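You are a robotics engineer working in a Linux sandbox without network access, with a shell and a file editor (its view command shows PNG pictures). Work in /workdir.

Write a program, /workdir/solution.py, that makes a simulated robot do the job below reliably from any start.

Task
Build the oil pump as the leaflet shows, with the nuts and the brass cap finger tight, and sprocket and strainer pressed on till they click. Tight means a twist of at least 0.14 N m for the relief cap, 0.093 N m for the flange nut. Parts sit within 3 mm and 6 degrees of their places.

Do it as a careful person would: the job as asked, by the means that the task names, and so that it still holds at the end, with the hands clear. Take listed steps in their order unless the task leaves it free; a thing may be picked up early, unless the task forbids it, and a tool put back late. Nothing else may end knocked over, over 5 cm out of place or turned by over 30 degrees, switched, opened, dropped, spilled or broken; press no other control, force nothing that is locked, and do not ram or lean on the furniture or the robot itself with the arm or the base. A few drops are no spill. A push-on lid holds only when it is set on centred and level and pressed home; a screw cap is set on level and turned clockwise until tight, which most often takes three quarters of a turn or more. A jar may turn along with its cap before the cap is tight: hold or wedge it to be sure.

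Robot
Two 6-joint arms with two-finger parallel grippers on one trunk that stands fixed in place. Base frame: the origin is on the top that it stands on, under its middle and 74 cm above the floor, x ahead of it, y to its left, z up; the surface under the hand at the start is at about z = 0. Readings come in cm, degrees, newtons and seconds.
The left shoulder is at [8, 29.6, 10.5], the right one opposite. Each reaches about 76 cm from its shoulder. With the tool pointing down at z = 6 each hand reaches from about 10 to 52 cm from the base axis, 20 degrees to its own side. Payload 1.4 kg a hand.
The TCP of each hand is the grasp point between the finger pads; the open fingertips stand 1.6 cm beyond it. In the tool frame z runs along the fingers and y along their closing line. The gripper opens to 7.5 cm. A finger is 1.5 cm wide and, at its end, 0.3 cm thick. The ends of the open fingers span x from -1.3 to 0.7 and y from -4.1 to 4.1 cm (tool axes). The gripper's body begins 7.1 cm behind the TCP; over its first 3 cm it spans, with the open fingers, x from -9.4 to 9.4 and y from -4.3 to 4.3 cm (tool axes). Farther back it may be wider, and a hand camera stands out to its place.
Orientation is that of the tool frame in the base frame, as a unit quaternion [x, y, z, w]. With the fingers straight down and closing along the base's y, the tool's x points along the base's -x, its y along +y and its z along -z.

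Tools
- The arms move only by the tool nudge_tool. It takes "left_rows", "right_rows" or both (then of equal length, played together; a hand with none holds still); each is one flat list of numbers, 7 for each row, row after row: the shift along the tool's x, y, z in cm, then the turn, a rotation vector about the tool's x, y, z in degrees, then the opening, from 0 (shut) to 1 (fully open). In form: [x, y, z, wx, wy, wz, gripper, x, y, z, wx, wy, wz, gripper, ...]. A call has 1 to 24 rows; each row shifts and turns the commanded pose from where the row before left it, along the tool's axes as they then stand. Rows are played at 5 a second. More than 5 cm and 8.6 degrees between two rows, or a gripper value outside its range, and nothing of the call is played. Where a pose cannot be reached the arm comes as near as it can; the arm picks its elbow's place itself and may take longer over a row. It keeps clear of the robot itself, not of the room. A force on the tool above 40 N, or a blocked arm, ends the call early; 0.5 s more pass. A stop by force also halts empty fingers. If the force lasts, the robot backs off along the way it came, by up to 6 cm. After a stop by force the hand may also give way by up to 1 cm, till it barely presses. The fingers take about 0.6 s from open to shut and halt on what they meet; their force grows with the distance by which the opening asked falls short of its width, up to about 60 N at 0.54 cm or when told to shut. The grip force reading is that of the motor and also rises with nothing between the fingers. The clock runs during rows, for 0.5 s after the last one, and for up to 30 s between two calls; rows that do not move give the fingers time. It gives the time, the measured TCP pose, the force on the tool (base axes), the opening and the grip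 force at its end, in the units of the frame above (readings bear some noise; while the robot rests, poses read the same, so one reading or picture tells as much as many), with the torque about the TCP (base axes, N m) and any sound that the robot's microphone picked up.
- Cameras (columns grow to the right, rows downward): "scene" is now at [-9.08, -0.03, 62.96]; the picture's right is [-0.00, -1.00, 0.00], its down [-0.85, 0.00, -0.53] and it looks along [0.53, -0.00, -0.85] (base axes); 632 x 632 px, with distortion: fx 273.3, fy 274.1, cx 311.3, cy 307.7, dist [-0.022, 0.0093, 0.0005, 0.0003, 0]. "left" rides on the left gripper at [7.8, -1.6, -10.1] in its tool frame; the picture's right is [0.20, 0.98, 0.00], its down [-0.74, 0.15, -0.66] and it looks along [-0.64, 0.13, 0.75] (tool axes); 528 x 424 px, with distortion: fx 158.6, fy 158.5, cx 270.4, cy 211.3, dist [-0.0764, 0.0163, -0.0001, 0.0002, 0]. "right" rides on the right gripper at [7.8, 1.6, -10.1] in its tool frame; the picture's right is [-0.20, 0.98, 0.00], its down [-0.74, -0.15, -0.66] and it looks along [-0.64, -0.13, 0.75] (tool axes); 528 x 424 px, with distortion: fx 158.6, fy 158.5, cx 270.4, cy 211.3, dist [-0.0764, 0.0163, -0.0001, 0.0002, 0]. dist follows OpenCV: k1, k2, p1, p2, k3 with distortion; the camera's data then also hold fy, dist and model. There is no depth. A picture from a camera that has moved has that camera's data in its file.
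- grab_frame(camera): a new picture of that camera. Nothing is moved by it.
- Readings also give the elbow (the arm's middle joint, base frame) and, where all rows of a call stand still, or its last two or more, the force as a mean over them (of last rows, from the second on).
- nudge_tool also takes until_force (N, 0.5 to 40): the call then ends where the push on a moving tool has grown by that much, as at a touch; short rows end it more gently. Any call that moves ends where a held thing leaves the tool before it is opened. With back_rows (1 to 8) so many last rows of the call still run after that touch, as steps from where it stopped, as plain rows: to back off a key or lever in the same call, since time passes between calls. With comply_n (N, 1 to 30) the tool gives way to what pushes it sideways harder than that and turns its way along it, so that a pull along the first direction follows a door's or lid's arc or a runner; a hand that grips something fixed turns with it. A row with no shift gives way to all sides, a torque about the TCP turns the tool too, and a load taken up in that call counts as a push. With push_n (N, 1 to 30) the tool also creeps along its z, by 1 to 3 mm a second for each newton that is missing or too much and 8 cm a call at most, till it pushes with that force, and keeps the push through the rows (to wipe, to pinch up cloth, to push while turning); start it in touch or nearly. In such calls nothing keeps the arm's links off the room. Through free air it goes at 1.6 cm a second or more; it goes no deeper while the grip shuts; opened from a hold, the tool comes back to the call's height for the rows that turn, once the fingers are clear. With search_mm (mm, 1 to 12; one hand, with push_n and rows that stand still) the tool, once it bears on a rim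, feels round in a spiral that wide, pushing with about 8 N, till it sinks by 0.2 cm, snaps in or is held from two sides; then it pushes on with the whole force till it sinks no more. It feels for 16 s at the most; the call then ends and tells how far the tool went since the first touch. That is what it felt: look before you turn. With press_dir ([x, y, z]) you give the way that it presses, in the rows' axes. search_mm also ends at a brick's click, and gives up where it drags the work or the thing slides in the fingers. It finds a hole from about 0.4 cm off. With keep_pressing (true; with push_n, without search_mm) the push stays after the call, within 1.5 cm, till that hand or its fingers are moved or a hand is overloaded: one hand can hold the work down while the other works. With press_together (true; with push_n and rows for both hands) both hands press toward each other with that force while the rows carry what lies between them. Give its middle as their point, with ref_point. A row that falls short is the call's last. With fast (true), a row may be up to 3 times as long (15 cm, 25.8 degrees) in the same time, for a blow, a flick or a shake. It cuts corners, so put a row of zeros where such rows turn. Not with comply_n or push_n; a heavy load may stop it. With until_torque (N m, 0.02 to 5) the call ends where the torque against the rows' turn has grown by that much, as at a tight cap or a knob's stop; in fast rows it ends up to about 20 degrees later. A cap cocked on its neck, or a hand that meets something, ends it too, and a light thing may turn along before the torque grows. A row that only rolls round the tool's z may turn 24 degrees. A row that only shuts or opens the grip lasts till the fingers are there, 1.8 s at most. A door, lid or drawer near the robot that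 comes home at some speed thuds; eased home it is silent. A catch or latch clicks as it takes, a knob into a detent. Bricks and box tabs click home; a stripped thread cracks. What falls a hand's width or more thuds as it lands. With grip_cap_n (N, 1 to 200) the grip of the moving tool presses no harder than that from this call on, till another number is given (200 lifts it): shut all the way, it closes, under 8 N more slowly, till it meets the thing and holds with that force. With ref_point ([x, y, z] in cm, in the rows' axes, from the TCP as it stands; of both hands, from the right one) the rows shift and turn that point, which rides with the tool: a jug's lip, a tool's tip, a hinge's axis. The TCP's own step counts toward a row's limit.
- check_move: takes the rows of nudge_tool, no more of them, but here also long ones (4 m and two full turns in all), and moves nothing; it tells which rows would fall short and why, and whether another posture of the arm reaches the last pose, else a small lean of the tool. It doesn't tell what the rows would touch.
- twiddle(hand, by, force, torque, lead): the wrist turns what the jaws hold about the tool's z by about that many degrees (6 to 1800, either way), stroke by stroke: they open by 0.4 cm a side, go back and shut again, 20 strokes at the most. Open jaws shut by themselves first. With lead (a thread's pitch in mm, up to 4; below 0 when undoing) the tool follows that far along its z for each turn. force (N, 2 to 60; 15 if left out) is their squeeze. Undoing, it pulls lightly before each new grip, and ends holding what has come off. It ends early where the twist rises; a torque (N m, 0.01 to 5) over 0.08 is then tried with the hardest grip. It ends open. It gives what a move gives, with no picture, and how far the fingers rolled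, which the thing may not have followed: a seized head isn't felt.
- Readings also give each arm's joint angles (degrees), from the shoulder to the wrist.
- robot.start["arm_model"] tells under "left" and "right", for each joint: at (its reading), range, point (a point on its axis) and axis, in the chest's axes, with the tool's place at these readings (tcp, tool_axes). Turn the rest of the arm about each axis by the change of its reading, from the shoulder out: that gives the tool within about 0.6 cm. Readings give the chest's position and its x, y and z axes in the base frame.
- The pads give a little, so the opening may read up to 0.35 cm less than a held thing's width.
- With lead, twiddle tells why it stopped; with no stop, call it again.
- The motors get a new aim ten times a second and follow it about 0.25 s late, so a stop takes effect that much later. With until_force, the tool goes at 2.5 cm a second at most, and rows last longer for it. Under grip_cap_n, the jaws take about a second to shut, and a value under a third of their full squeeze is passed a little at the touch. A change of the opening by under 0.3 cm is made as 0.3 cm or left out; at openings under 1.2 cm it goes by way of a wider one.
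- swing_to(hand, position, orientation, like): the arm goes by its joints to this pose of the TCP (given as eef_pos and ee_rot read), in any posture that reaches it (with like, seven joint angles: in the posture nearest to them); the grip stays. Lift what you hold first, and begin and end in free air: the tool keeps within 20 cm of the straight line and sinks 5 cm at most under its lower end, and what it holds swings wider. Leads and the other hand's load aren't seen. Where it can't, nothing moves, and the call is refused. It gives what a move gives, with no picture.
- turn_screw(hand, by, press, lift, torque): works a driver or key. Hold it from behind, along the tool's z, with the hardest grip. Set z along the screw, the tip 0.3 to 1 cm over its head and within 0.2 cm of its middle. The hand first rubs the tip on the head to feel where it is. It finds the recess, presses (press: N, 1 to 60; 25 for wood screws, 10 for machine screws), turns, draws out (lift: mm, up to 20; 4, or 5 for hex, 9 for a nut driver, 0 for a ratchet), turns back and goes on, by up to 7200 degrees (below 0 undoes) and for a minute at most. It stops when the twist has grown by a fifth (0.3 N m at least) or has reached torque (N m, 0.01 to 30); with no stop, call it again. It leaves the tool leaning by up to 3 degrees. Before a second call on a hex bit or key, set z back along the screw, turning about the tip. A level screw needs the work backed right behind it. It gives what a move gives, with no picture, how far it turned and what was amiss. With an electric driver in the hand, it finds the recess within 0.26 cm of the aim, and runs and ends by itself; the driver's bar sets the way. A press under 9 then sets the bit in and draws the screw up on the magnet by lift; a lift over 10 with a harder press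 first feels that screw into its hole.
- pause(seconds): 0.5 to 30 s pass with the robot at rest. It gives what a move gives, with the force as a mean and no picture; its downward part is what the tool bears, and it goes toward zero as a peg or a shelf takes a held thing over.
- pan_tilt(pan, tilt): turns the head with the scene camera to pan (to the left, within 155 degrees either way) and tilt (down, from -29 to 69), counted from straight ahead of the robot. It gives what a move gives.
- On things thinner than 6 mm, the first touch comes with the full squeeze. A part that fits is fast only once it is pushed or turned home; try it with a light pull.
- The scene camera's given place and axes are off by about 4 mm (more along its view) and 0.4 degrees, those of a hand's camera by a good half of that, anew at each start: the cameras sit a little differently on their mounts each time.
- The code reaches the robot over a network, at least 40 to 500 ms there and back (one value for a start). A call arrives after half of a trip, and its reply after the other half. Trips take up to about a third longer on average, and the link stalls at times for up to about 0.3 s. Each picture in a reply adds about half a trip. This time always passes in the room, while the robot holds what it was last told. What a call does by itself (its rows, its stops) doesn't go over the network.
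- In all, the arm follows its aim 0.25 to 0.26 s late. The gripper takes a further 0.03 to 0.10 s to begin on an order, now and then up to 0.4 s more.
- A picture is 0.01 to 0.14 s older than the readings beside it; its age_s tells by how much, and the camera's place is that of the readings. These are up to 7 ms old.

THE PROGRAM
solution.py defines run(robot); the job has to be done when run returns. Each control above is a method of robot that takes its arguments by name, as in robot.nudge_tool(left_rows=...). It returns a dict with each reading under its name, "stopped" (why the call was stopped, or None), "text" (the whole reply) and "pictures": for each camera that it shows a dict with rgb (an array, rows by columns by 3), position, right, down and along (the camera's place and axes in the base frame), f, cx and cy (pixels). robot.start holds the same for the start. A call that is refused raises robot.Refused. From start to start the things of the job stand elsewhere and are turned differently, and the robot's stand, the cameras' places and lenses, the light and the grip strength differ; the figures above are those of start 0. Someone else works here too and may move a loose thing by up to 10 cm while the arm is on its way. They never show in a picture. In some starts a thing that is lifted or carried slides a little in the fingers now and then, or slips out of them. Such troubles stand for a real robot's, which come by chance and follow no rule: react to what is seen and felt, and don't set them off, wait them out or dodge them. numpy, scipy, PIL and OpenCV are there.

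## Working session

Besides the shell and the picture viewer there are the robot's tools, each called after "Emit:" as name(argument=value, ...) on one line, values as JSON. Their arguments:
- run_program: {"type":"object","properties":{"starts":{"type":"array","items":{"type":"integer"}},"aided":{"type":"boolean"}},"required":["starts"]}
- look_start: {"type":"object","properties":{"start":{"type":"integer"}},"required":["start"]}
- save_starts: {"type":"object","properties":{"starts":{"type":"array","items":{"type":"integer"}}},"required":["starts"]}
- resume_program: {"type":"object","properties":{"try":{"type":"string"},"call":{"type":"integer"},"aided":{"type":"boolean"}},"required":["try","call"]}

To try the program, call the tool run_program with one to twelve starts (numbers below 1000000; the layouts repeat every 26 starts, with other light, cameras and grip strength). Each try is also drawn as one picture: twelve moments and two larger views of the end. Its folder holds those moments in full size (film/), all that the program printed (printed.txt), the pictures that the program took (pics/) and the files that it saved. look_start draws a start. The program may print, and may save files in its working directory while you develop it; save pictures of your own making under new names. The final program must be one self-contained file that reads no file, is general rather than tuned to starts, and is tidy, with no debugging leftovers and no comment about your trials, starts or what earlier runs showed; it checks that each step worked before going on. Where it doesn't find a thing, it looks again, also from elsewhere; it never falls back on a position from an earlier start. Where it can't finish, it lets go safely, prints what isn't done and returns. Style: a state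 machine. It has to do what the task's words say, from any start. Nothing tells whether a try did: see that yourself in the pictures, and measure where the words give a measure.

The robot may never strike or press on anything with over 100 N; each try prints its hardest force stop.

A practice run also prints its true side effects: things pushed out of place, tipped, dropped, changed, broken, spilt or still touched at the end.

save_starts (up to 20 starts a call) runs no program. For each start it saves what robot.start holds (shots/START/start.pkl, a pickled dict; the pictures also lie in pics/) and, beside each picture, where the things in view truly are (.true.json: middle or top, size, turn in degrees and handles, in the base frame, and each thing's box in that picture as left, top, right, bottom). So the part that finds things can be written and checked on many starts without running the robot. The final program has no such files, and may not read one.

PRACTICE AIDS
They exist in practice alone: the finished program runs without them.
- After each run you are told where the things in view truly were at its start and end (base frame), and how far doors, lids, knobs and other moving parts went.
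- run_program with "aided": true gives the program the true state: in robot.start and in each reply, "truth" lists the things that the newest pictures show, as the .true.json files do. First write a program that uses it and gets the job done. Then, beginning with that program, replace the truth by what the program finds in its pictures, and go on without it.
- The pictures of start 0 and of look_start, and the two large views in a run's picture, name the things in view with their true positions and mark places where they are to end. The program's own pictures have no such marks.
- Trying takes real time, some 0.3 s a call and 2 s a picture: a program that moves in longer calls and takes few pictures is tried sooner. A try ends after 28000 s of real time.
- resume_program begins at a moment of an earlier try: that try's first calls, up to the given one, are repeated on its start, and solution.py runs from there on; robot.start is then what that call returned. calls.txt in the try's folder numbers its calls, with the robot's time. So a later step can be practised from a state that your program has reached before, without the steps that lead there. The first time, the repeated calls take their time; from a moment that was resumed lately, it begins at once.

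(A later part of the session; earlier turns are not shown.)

```bash
cd /workdir && cp solution.py bak/solution_0330.py && cp -r src bak/src_0330 && grep -n -i -E "trace|debug|truth|start [0-9]|trial|earlier run|open\(|pickle|imwrite|\.save" solution.py | head -20; grep -n "#" solution.py | head -80; python3 -m pyflakes solution.py 2>&1 | head
```

```text
1437:        if found.support < 0.62 or np.trace(doubt[:3, :3]) > 0.1:
26:# ---------------------------------------------------------------------------
27:# Poses: 4 x 4 matrices, in centimetres and degrees
28:# ---------------------------------------------------------------------------
137:# ---------------------------------------------------------------------------
138:# Shapes: stacks of prisms and cones that know their own edges
139:# ---------------------------------------------------------------------------
310:# ---------------------------------------------------------------------------
311:# The pump. Its frame lies on the bench under the middle between the gears, with
312:# x toward the relief valve; each part's frame lies at its foot, on its axis.
313:# ---------------------------------------------------------------------------
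387:# ---------------------------------------------------------------------------
388:# The arms' build
389:# ---------------------------------------------------------------------------
402:# Cross-sections of a finger in the tool frame: z, back and front in x, inner and outer face in y.
408:# The robot keeps its hands from these boxes on either side: the middle of each, half its size and the distance.
526:# ---------------------------------------------------------------------------
527:# The parts: where each may be gripped, and where it belongs
528:# ---------------------------------------------------------------------------
654:# ---------------------------------------------------------------------------
655:# Pictures, and fitting shapes to the edges in them
656:# ---------------------------------------------------------------------------
923:# ---------------------------------------------------------------------------
924:# Finding things in pictures
925:# ---------------------------------------------------------------------------
1180:# ---------------------------------------------------------------------------
1181:# An arm. Its readings come from its motors, so it learns how far the hand lies
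1182:# off them from the pictures that its camera takes of the pump body.
1183:# ---------------------------------------------------------------------------
1207:# The errors: of the six joints' zeros, of the root's place and tilt, and of the hand in the present posture.
1449:# ---------------------------------------------------------------------------
1450:# The bench: what stands on it, and ways for the arms between those things
1451:# ---------------------------------------------------------------------------
1605:# ---------------------------------------------------------------------------
1606:# Choosing a hand and a grip that serve both where a part lies and where it goes
1607:# ---------------------------------------------------------------------------
1871:# ---------------------------------------------------------------------------
1872:# Looking: from the head for leads, then from a hand to tell what lies there
1873:# ---------------------------------------------------------------------------
2029:# ---------------------------------------------------------------------------
2030:# Handling: taking, setting down, setting in, pressing and screwing
2031:# ---------------------------------------------------------------------------
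2037:# Two rounds of tries to get a part in: shifted along the camera's view and across it (cm), and turned.
2041:# How far a part may have moved between the pads: along the tool's axes (cm), and about its x and y (degrees).
2364:# ---------------------------------------------------------------------------
2365:# The state machine
2366:# ---------------------------------------------------------------------------
python3.13: No module named pyflakes
```

Emit:
run_program(starts=[1036,1037,1038,1039,1040,1041,1042,1043,1044,1045,1058,1059])

```text
start 1036: the program ran to its end; ended at 1408 s after 1084 calls; force stops 0; side effects: none; picture: runs/045_start1036/film.png
truly, at the start (base frame, cm): long shaft gear middle [59.1, 48.3, 3.7], turned -147.0 degrees; short shaft gear middle [48.7, 32.4, 2.4], turned -118.0 degrees; pump cover middle [32.7, 42.2, 1.1], turned -16.0 degrees; relief piston middle [29.5, 19.7, 2.1], turned 130.0 degrees; relief spring middle [35.1, -1.5, 1.3], turned -169.0 degrees; flange nut middle [24.1, 21.6, 0.6], turned -145.0 degrees; flange nut middle [13.5, -13.8, 0.6], turned 79.0 degrees; flange nut middle [15.1, 3.3, 0.6], turned 45.0 degrees; relief cap middle [23.1, -4.4, 1.5], turned -117.0 degrees; drive sprocket middle [52.2, 43.7, 0.7], turned -108.0 degrees; oil strainer middle [60.3, 11.9, 1.6], turned -123.0 degrees; engine oil bottle middle [23.3, -51.6, 10.2], turned -134.0 degrees; leaflet middle [63.0, -7.5, 13.3], turned -138.0 degrees
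truly, at the end (base frame, cm): pump cover middle [42.4, 15.6, 5.9], turned -135.0 degrees; flange nut middle [37.5, 15.6, 6.2], turned 141.0 degrees; flange nut middle [42.5, 10.7, 6.2], turned 140.0 degrees; flange nut middle [45.4, 18.5, 6.2], turned 82.0 degrees; relief cap middle [36.6, 9.8, 6.3], turned -90.0 degrees; drive sprocket middle [42.9, 16.0, 7.8], turned -151.0 degrees; oil strainer middle [47.7, 12.3, 7.0], turned 170.0 degrees; engine oil bottle middle [23.3, -51.6, 10.2], turned -134.0 degrees
The pump is built.

start 1037: the program ran to its end; ended at 1288 s after 1188 calls; force stops 0; side effects: none; picture: runs/045_start1037/film.png
truly, at the start (base frame, cm): long shaft gear middle [45.9, 21.2, 3.7], turned -156.0 degrees; short shaft gear middle [22.7, -11.3, 2.4], turned 73.0 degrees; pump cover middle [26.9, 32.1, 1.1], turned -123.0 degrees; relief piston middle [44.3, -52.6, 2.1], turned -174.0 degrees; relief spring middle [48.7, -30.1, 1.3], turned -9.0 degrees; flange nut middle [18.4, -33.6, 0.6], turned 3.0 degrees; flange nut middle [40.7, -32.3, 0.6], turned 155.0 degrees; flange nut middle [26.5, -43.0, 0.6], turned 158.0 degrees; relief cap middle [51.5, -17.3, 1.5], turned -132.0 degrees; drive sprocket middle [26.6, 2.1, 0.7], turned -176.0 degrees; oil strainer middle [23.6, -22.3, 1.6], turned 65.0 degrees; white grease can middle [73.0, 47.0, 9.7], turned -89.0 degrees; white grease can cap middle [73.0, 47.0, 18.7], turned -89.0 degrees
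truly, at the end (base frame, cm): pump cover middle [39.0, -14.0, 5.9], turned -91.0 degrees; flange nut middle [35.5, -17.4, 6.2], turned 179.0 degrees; flange nut middle [42.5, -17.4, 6.2], turned 179.0 degrees; flange nut middle [39.0, -9.8, 6.2], turned -174.0 degrees; relief cap middle [39.0, -22.2, 6.3], turned -105.0 degrees; drive sprocket middle [39.0, -13.4, 7.8], turned 160.0 degrees; oil strainer middle [45.0, -12.6, 7.0], turned -140.0 degrees; leaflet middle [67.1, -15.9, 13.3], turned -96.0 degrees
Setback in TAKE: the pump cover is no longer where it was seen
Setback in INSPECT: there is no pump cover to be gripped where it was seen
The pump is built.

start 1038: the program ran to its end; ended at 1953 s after 1639 calls; force stops 0; side effects: none; picture: runs/045_start1038/film.png
truly, at the start (base frame, cm): long shaft gear middle [11.5, 16.6, 3.7], turned 174.0 degrees; short shaft gear middle [42.2, 0.4, 2.4], turned -40.0 degrees; pump cover middle [20.1, -2.6, 1.1], turned 92.0 degrees; relief piston middle [66.9, -18.6, 2.1], turned 13.0 degrees; relief spring middle [31.1, -29.3, 1.3], turned -72.0 degrees; flange nut middle [65.0, -32.8, 0.6], turned 27.0 degrees; flange nut middle [43.9, -30.3, 0.6], turned 55.0 degrees; flange nut middle [67.0, -39.6, 0.6], turned 55.0 degrees; relief cap middle [53.6, -23.1, 1.5], turned -150.0 degrees; drive sprocket middle [29.8, -13.8, 0.7], turned 116.0 degrees; oil strainer middle [45.0, 17.7, 1.6], turned 18.0 degrees; white grease can middle [25.5, 56.6, 9.7], turned -44.0 degrees; white grease can cap middle [25.5, 56.6, 18.7], turned -44.0 degrees; leaflet middle [71.5, -0.7, 13.3], turned -38.0 degrees
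truly, at the end (base frame, cm): long shaft gear middle [44.1, -10.2, 4.9], turned 115.0 degrees; pump cover middle [44.6, -10.6, 5.9], turned -45.0 degrees; flange nut middle [44.5, -15.5, 6.2], turned 0.0 degrees; flange nut middle [41.6, -7.6, 6.2], turned 87.0 degrees; flange nut middle [49.4, -10.5, 6.2], turned 91.0 degrees; relief cap middle [50.3, -16.4, 6.3], turned -157.0 degrees; drive sprocket middle [44.1, -10.2, 7.8], turned 115.0 degrees; oil strainer middle [47.8, -5.4, 7.0], turned 120.0 degrees; white grease can middle [25.5, 56.6, 9.7], turned -44.0 degrees
Setback in INSPECT: there is no relief piston to be gripped where it was seen
Setback in INSPECT: there is no relief piston to be gripped where it was seen
Setback in INSPECT: there is no relief piston to be gripped where it was seen
Setback in INSPECT: there is no relief piston to be gripped where it was seen
The pump is built.

start 1039: the program ran to its end; ended at 1890 s after 1554 calls; force stops 0; side effects: none; picture: runs/045_start1039/film.png
truly, at the start (base frame, cm): long shaft gear middle [45.0, 26.0, 3.7], turned -137.0 degrees; short shaft gear middle [55.2, 33.6, 2.4], turned 79.0 degrees; pump cover middle [72.5, 7.7, 1.1], turned -176.0 degrees; relief piston middle [20.8, 10.0, 2.1], turned 172.0 degrees; relief spring middle [24.6, -8.6, 1.3], turned 19.0 degrees; flange nut middle [0.9, -13.4, 0.6], turned -166.0 degrees; flange nut middle [39.9, -12.0, 0.6], turned 18.0 degrees; flange nut middle [43.6, -9.0, 0.6], turned -27.0 degrees; relief cap middle [30.1, 13.7, 1.5], turned -53.0 degrees; drive sprocket middle [62.2, 38.8, 0.7], turned -133.0 degrees; oil strainer middle [45.7, -3.0, 2.1], turned 145.0 degrees; leaflet middle [52.4, -20.6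, 13.3], turned -133.0 degrees; engine oil bottle middle [19.8, -62.2, 10.2], turned -134.0 degrees
truly, at the end (base frame, cm): long shaft gear middle [39.3, 5.3, 4.9], turned -165.0 degrees; pump cover middle [38.9, 5.0, 5.9], turned -135.0 degrees; flange nut middle [41.9, 7.9, 6.2], turned -110.0 degrees; flange nut middle [34.0, 5.0, 6.2], turned 46.0 degrees; flange nut middle [39.0, 0.1, 6.2], turned -24.0 degrees; relief cap middle [33.1, -0.8, 6.3], turned -45.0 degrees; drive sprocket middle [39.3, 5.3, 7.8], turned 176.0 degrees; oil strainer middle [44.1, 1.7, 7.0], turned -139.0 degrees; leaflet middle [52.4, -20.6, 13.3], turned -133.0 degrees; engine oil bottle middle [19.8, -62.2, 10.2], turned -134.0 degrees
Setback in TAKE: the pump cover is no longer where it was seen
Setback in INSPECT: only the other hand can grip the pump cover
The pump is built.

start 1040: the program ran to its end; ended at 1800 s after 1547 calls; force stops 0; side effects: none; picture: runs/045_start1040/film.png
truly, at the start (base frame, cm): long shaft gear middle [14.6, 24.0, 3.7], turned -78.0 degrees; short shaft gear middle [13.3, 7.3, 2.4], turned -135.0 degrees; pump cover middle [37.5, 17.2, 1.1], turned 117.0 degrees; relief piston middle [69.6, -10.8, 2.1], turned -21.0 degrees; relief spring middle [55.5, 1.4, 1.3], turned 81.0 degrees; flange nut middle [58.2, -31.9, 0.6], turned -19.0 degrees; flange nut middle [51.7, 4.5, 0.6], turned -164.0 degrees; flange nut middle [30.1, -27.9, 0.6], turned 170.0 degrees; relief cap middle [39.0, -36.0, 1.5], turned 34.0 degrees; drive sprocket middle [23.9, -20.0, 0.7], turned -66.0 degrees; oil strainer middle [30.6, -14.5, 1.6], turned -6.0 degrees; leaflet middle [61.4, 18.6, 13.3], turned -45.0 degrees
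truly, at the end (base frame, cm): long shaft gear middle [37.1, -3.1, 4.9], turned -107.0 degrees; pump cover middle [37.5, -3.6, 5.9], turned -45.0 degrees; flange nut middle [42.4, -3.5, 6.2], turned 22.0 degrees; flange nut middle [34.5, -0.6, 6.2], turned 177.0 degrees; flange nut middle [37.4, -8.4, 6.2], turned -164.0 degrees; relief cap middle [43.3, -9.3, 6.3], turned 90.0 degrees; drive sprocket middle [37.1, -3.1, 7.8], turned -36.0 degrees; oil strainer middle [40.7, 1.7, 7.0], turned -120.0 degrees; leaflet middle [61.4, 18.6, 13.3], turned -45.0 degrees; white grease can middle [18.4, 63.6, 9.7], turned -44.0 degrees
Setback in SET_IN: stopped in row 5 (right hand): the held thing left the tool; the commanded pose is now the measured one
Setback in SET_IN: the relief spring does not go in
The pump is built.

start 1041: the program ran to its end; ended at 1665 s after 1458 calls; force stops 0; side effects: none; picture: runs/045_start1041/film.png
truly, at the start (base frame, cm): long shaft gear middle [44.3, 28.4, 3.7], turned 141.0 degrees; short shaft gear middle [43.7, 39.7, 2.4], turned -168.0 degrees; pump cover middle [31.3, 22.6, 1.1], turned 113.0 degrees; relief piston middle [30.6, 10.3, 2.1], turned 84.0 degrees; relief spring middle [43.4, 1.3, 1.3], turned -78.0 degrees; flange nut middle [28.1, -21.4, 0.6], turned 66.0 degrees; flange nut middle [30.8, -0.9, 0.6], turned 85.0 degrees; flange nut middle [44.4, -4.9, 0.6], turned 163.0 degrees; relief cap middle [34.3, -17.4, 1.5], turned 73.0 degrees; drive sprocket middle [65.4, 39.5, 0.7], turned -50.0 degrees; oil strainer middle [60.5, 9.9, 1.6], turned -29.0 degrees; engine oil bottle middle [30.4, -51.6, 10.2], turned -134.0 degrees; leaflet middle [62.9, -12.3, 13.3], turned -128.0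 degrees
truly, at the end (base frame, cm): long shaft gear middle [49.9, 16.0, 4.9], turned 122.0 degrees; short shaft gear middle [47.6, 13.7, 3.6], turned 166.0 degrees; pump cover middle [49.5, 15.5, 5.9], turned -135.0 degrees; flange nut middle [52.5, 18.5, 6.2], turned 111.0 degrees; flange nut middle [49.6, 10.7, 6.2], turned 97.0 degrees; flange nut middle [44.6, 15.6, 6.2], turned 141.0 degrees; relief cap middle [43.7, 9.8, 6.3], turned 36.0 degrees; drive sprocket middle [49.9, 16.0, 7.8], turned -66.0 degrees; oil strainer middle [54.7, 12.3, 7.0], turned 69.0 degrees; engine oil bottle middle [30.4, -51.6, 10.2], turned -134.0 degrees
The pump is built.

start 1042: the program ran to its end; ended at 1423 s after 1353 calls; force stops 0; side effects: none; picture: runs/045_start1042/film.png
truly, at the start (base frame, cm): long shaft gear middle [62.7, 13.5, 3.7], turned 51.0 degrees; short shaft gear middle [49.8, -3.2, 2.4], turned 22.0 degrees; pump cover middle [47.6, 28.7, 1.1], turned -80.0 degrees; relief piston middle [21.0, -8.7, 2.1], turned -157.0 degrees; relief spring middle [26.2, 8.7, 1.3], turned -29.0 degrees; flange nut middle [11.2, -11.7, 0.6], turned -165.0 degrees; flange nut middle [33.1, -20.1, 0.6], turned 93.0 degrees; flange nut middle [36.5, -13.1, 0.6], turned 10.0 degrees; relief cap middle [34.4, -2.5, 1.5], turned -142.0 degrees; drive sprocket middle [25.9, 17.4, 0.7], turned 150.0 degrees; oil strainer middle [55.6, 43.4, 1.6], turned 58.0 degrees; leaflet middle [63.0, -14.5, 13.3], turned -131.0 degrees; engine oil bottle middle [23.3, -58.7, 10.2], turned -134.0 degrees
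truly, at the end (base frame, cm): pump cover middle [42.4, 8.5, 5.9], turned -135.0 degrees; flange nut middle [42.5, 3.6, 6.2], turned -119.0 degrees; flange nut middle [45.4, 11.5, 6.2], turned 137.0 degrees; flange nut middle [37.5, 8.6, 6.2], turned -1.0 degrees; relief cap middle [36.6, 2.7, 6.3], turned -164.0 degrees; drive sprocket middle [42.8, 8.9, 7.8], turned 155.0 degrees; oil strainer middle [47.7, 5.2, 7.0], turned -136.0 degrees; engine oil bottle middle [23.3, -58.7, 10.2], turned -134.0 degrees; leaflet middle [63.0, -14.5, 13.3], turned -131.0 degrees
Setback in SET_IN: the right arm is too short
The pump is built.

start 1043: the program ran to its end; ended at 1324 s after 1176 calls; force stops 0; side effects: none; picture: runs/045_start1043/film.png
truly, at the start (base frame, cm): long shaft gear middle [49.3, 2.9, 3.7], turned -45.0 degrees; short shaft gear middle [27.2, 40.6, 2.4], turned -40.0 degrees; pump cover middle [26.3, 14.6, 1.1], turned 173.0 degrees; relief piston middle [17.2, 7.4, 2.1], turned -85.0 degrees; relief spring middle [43.9, 1.8, 1.3], turned 49.0 degrees; flange nut middle [52.4, -37.7, 0.6], turned 74.0 degrees; flange nut middle [48.5, -3.6, 0.6], turned 26.0 degrees; flange nut middle [2.6, -16.7, 0.6], turned 14.0 degrees; relief cap middle [32.5, -16.2, 1.5], turned 160.0 degrees; drive sprocket middle [12.9, 19.8, 0.7], turned -69.0 degrees; oil strainer middle [24.9, -8.4, 2.0], turned 20.0 degrees; leaflet middle [64.0, -1.2, 13.3], turned -89.0 degrees; engine oil bottle middle [68.0, -60.0, 10.2], turned -89.0 degrees; white grease can middle [68.0, 62.0, 9.7], turned -89.0 degrees; white grease can cap middle [68.0, 62.0, 18.7], turned -89.0 degrees
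truly, at the end (base frame, cm): long shaft gear middle [34.0, 1.6, 4.9], turned -57.0 degrees; pump cover middle [34.0, 1.0, 5.9], turned -90.0 degrees; flange nut middle [34.0, 5.2, 6.2], turned 108.0 degrees; flange nut middle [30.5, -2.4, 6.2], turned -11.0 degrees; flange nut middle [37.5, -2.4, 6.2], turned -147.0 degrees; relief cap middle [34.0, -7.2, 6.3], turned 151.0 degrees; drive sprocket middle [34.0, 1.6, 7.8], turned -99.0 degrees; oil strainer middle [40.0, 2.4, 7.0], turned 136.0 degrees
Setback in TAKE: the grip on the flange nut reads 0.0 cm instead of 1.29 cm
Setback in INSPECT: there is no flange nut to be gripped where it was seen
The pump is built.

start 1044: the program ran to its end; ended at 1243 s after 1028 calls; force stops 0; side effects: none; picture: runs/045_start1044/film.png
truly, at the start (base frame, cm): long shaft gear middle [49.5, 51.1, 3.7], turned 104.0 degrees; short shaft gear middle [19.5, 37.4, 2.4], turned 118.0 degrees; pump cover middle [32.2, 61.7, 1.1], turned -41.0 degrees; relief piston middle [32.4, 1.5, 2.1], turned 100.0 degrees; relief spring middle [29.0, 9.2, 1.3], turned 85.0 degrees; flange nut middle [22.5, 29.4, 0.6], turned -74.0 degrees; flange nut middle [56.7, 24.9, 0.6], turned -127.0 degrees; flange nut middle [50.7, 14.3, 0.6], turned 132.0 degrees; relief cap middle [17.8, 9.5, 1.5], turned 90.0 degrees; drive sprocket middle [41.6, 49.1, 0.8], turned -122.0 degrees; oil strainer middle [53.1, 39.9, 1.6], turned -26.0 degrees; engine oil bottle middle [73.0, -25.0, 10.2], turned -89.0 degrees
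truly, at the end (base frame, cm): long shaft gear middle [39.0, 36.6, 4.9], turned 87.0 degrees; short shaft gear middle [39.0, 33.4, 3.6], turned 76.0 degrees; pump cover middle [39.0, 36.1, 5.9], turned -90.0 degrees; flange nut middle [42.5, 32.6, 6.2], turned -119.0 degrees; flange nut middle [35.5, 32.6, 6.2], turned -134.0 degrees; flange nut middle [39.0, 40.2, 6.2], turned 143.0 degrees; relief cap middle [39.0, 27.8, 6.3], turned 136.0 degrees; drive sprocket middle [39.0, 36.6, 7.8], turned -140.0 degrees; oil strainer middle [45.0, 37.4, 7.0], turned -156.0 degrees
The pump is built.

start 1045: the program ran to its end; ended at 1653 s after 1363 calls; force stops 0; side effects: none; picture: runs/045_start1045/film.png
truly, at the start (base frame, cm): long shaft gear middle [24.0, 29.6, 3.7], turned -173.0 degrees; short shaft gear middle [34.3, 22.9, 2.4], turned -34.0 degrees; pump cover middle [17.2, -3.8, 1.1], turned -3.0 degrees; relief piston middle [38.8, -9.6, 2.1], turned 21.0 degrees; relief spring middle [31.5, -39.0, 1.3], turned 174.0 degrees; flange nut middle [26.3, -12.6, 0.6], turned -72.0 degrees; flange nut middle [20.4, -16.5, 0.6], turned -150.0 degrees; flange nut middle [20.4, -23.5, 0.6], turned 163.0 degrees; relief cap middle [21.9, -29.7, 1.5], turned 11.0 degrees; drive sprocket middle [32.1, 37.6, 0.7], turned 127.0 degrees; oil strainer middle [49.3, 26.2, 1.6], turned -147.0 degrees; leaflet middle [70.1, 6.9, 13.3], turned -87.0 degrees; engine oil bottle middle [73.0, -55.0, 10.2], turned -89.0 degrees
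truly, at the end (base frame, cm): long shaft gear middle [39.0, 6.6, 4.9], turned 129.0 degrees; pump cover middle [39.0, 6.1, 5.9], turned -90.0 degrees; flange nut middle [39.0, 10.2, 6.2], turned -40.0 degrees; flange nut middle [35.5, 2.6, 6.2], turned -117.0 degrees; flange nut middle [42.5, 2.6, 6.2], turned -158.0 degrees; relief cap middle [39.0, -2.2, 6.3], turned 87.0 degrees; drive sprocket middle [39.0, 6.6, 7.8], turned 75.0 degrees; oil strainer middle [45.0, 7.4, 7.0], turned -115.0 degrees
The pump is built.

start 1058: the program ran to its end; ended at 1595 s after 1275 calls; force stops 0; side effects: none; picture: runs/045_start1058/film.png
truly, at the start (base frame, cm): long shaft gear middle [32.1, 63.0, 3.7], turned 164.0 degrees; short shaft gear middle [35.6, 59.6, 1.8], turned -88.0 degrees; pump cover middle [52.7, 58.5, 1.1], turned -83.0 degrees; relief piston middle [17.4, 28.0, 2.1], turned 150.0 degrees; relief spring middle [29.6, 19.3, 1.3], turned -113.0 degrees; flange nut middle [24.5, 7.2, 0.6], turned -141.0 degrees; flange nut middle [21.1, 12.8, 0.6], turned -111.0 degrees; flange nut middle [40.9, 18.6, 0.6], turned -56.0 degrees; relief cap middle [49.9, 12.4, 1.5], turned -140.0 degrees; drive sprocket middle [21.8, 75.2, 0.7], turned 137.0 degrees; oil strainer middle [25.9, 39.3, 1.6], turned 149.0 degrees; engine oil bottle middle [73.0, -20.0, 10.2], turned -89.0 degrees; leaflet middle [70.8, 47.6, 13.3], turned -91.0 degrees
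truly, at the end (base frame, cm): long shaft gear middle [39.0, 41.6, 4.9], turned 146.0 degrees; pump cover middle [39.0, 41.1, 5.9], turned -90.0 degrees; flange nut middle [42.5, 37.6, 6.2], turned -71.0 degrees; flange nut middle [39.0, 45.2, 6.2], turned -56.0 degrees; flange nut middle [35.5, 37.6, 6.2], turned -74.0 degrees; relief cap middle [39.0, 32.8, 6.3], turned -131.0 degrees; drive sprocket middle [39.0, 41.6, 7.8], turned 95.0 degrees; oil strainer middle [45.0, 42.4, 7.0], turned -171.0 degrees
Setback in TAKE: the flange nut is no longer where it was seen
Setback in INSPECT: there is no flange nut to be gripped where it was seen
The pump is built.

start 1059: the program ran to its end; ended at 1290 s after 1132 calls; force stops 0; side effects: none; picture: runs/045_start1059/film.png
truly, at the start (base frame, cm): long shaft gear middle [36.2, 71.1, 3.7], turned 72.0 degrees; short shaft gear middle [34.5, 65.3, 2.4], turned -180.0 degrees; pump cover middle [22.7, 41.5, 1.1], turned -71.0 degrees; relief piston middle [47.7, 14.6, 2.1], turned 126.0 degrees; relief spring middle [37.5, 17.4, 1.3], turned 105.0 degrees; flange nut middle [41.0, 22.6, 0.6], turned 147.0 degrees; flange nut middle [33.7, 18.8, 0.6], turned -124.0 degrees; flange nut middle [21.2, 20.7, 0.6], turned -33.0 degrees; relief cap middle [36.8, 3.2, 1.5], turned -163.0 degrees; drive sprocket middle [59.2, 73.4, 0.7], turned 172.0 degrees; oil strainer middle [25.7, 56.2, 1.6], turned -120.0 degrees; leaflet middle [63.3, 30.4, 13.3], turned -84.0 degrees; engine oil bottle middle [73.0, -20.0, 10.2], turned -89.0 degrees
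truly, at the end (base frame, cm): long shaft gear middle [39.0, 41.6, 4.9], turned 36.0 degrees; pump cover middle [39.0, 41.1, 5.9], turned -90.0 degrees; flange nut middle [42.5, 37.6, 6.2], turned -178.0 degrees; flange nut middle [39.0, 45.2, 6.2], turned -99.0 degrees; flange nut middle [35.5, 37.6, 6.2], turned 64.0 degrees; relief cap middle [39.0, 32.8, 6.3], turned -174.0 degrees; drive sprocket middle [39.0, 41.6, 7.8], turned 115.0 degrees; oil strainer middle [45.0, 42.4, 7.0], turned 139.0 degrees; leaflet middle [63.3, 30.4, 13.3], turned -84.0 degrees
The pump is built.
```

```bash
cd /workdir && ls runs/045_start1040 runs/045_start1040/film && ls runs/045_start1040/pics | wc -l && ls runs/045_start1040/pics | head -8 && cat runs/045_start1040/printed.txt && head -5 runs/045_start1040/calls.txt && grep -n -i -E "left the tool|thud|crack|click" runs/045_start*/calls.txt | cut -c1-220 | head -60; ls dev; cat dev/sheet.py
```

```text
runs/045_start1040:
calls.txt
film
film.png
pics
printed.txt
solution.py

runs/045_start1040/film:
00_0s.png
01_43s.png
02_98s.png
03_171s.png
04_265s.png
05_407s.png
06_624s.png
07_770s.png
08_946s.png
09_1166s.png
10_1510s.png
11_1800s.png
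468
000_left.json
000_left.png
000_right.json
000_right.png
000_scene.json
000_scene.png
004_right.json
004_right.png
Setback in SET_IN: stopped in row 5 (right hand): the held thing left the tool; the commanded pose is now the measured one
Setback in SET_IN: the relief spring does not go in
The pump is built.
1 1.8 s nudge_tool
2 2.6 s swing_to
3 3.5 s nudge_tool
4 3.6 s grab_frame
5 4.9 s nudge_tool
ba.py
ba2.py
c1.py
c2.py
c3.py
cal1.py
cal2.py
cal3.py
cal4.py
cal5.py
cal6.py
cal7.py
cal8.py
capdata.py
capfeat.py
capviews.py
crops.py
d1.py
d2.py
d3.py
d4.py
d5.py
d6.py
d7.py
drift.py
ends.py
ends2.py
ends3.py
ends4.py
ends5.py
ends6.py
err.py
ev.py
fake.py
fing.py
guard.py
guardfit.py
idf.py
ih.py
ih2.py
ih3.py
k25.py
lag.py
lay.py
leans.py
n13.py
n14.py
n15.py
n16.py
n17.py
nutid.py
odd.py
only.py
parts.py
peek.py
rec.py
replay.py
selfc.py
sheet.py
slide18.py
slides.py
state.py
strokes.py
stuck.py
topple.py
totals.py
trace.py
tw.py
x1.py
x2.py
x3.py
x4.py
x5.py
x_cal.py
x_self.py
x_self2.py
xb.py
"""sheet.py RUN out.png start:coverx,covery,yaw ... : the last picture of each visit to the short gear's seat and the valve, and the very last."""
import sys; sys.path.insert(0,'/workdir')
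from lib import *
rows=[]
for a in sys.argv[3:]:
    s,c=a.split(':'); x,y,yaw=map(float,c.split(',')); B=shift(x,y,0)@turn_z(yaw)@shift(1.05,0,0)
    fs=sorted(glob.glob(f'runs/{sys.argv[1]}_start{s}/pics/*.png'),key=lambda f:int(f.split('/')[-1].split('_')[0]))
    seq=[]
    for f in fs:
        h=f.split('_')[-1][:-4]
        if h=='scene': seq.append((f,None)); continue
        c=json.load(open(f[:-4]+'.json')); T=shift(c['position']); T[:3,:3]=np.c_[c['right'],c['down'],c['along']]
        tool=inverse(B)@T@inverse(mount0(h)); p=tool[:3,3]
        hit=p+tool[:3,2]*(7-p[2])/min(tool[2,2],-.1)
        seq.append((f,hit[:2] if p[2]<14.5 and length(hit[:2]-(1,0))<9 else None))
    def visits(at,r): 
        near=[p is not None and length(p-at)<r for f,p in seq]+[False]
        return [i for i in range(2,len(seq)) if near[i] and not near[i+1] and near[i-1] and near[i-2]]
    body=visits(np.array([1,0]),9); valve=visits(np.array(VALVE),2.6)
    pick=[(body[2],(1,0,5),5)]+[(i,(*VALVE,6),3) for i in valve[-3:-1]]+[(len(seq)-1,(1,1,6),9.5)]
    for i,p,r in pick:
        v=View(loadpic(seq[i][0])); im=np.ascontiguousarray(lookat(v,apply(B,p),r,190,.8)); cv2.putText(im,f"{s} #{seq[i][0].split('/')[-1].split('_')[0]}",(3,13),0,.42,(255,255,0)); rows.append(im)
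save(sys.argv[2],grid(rows,8))
```

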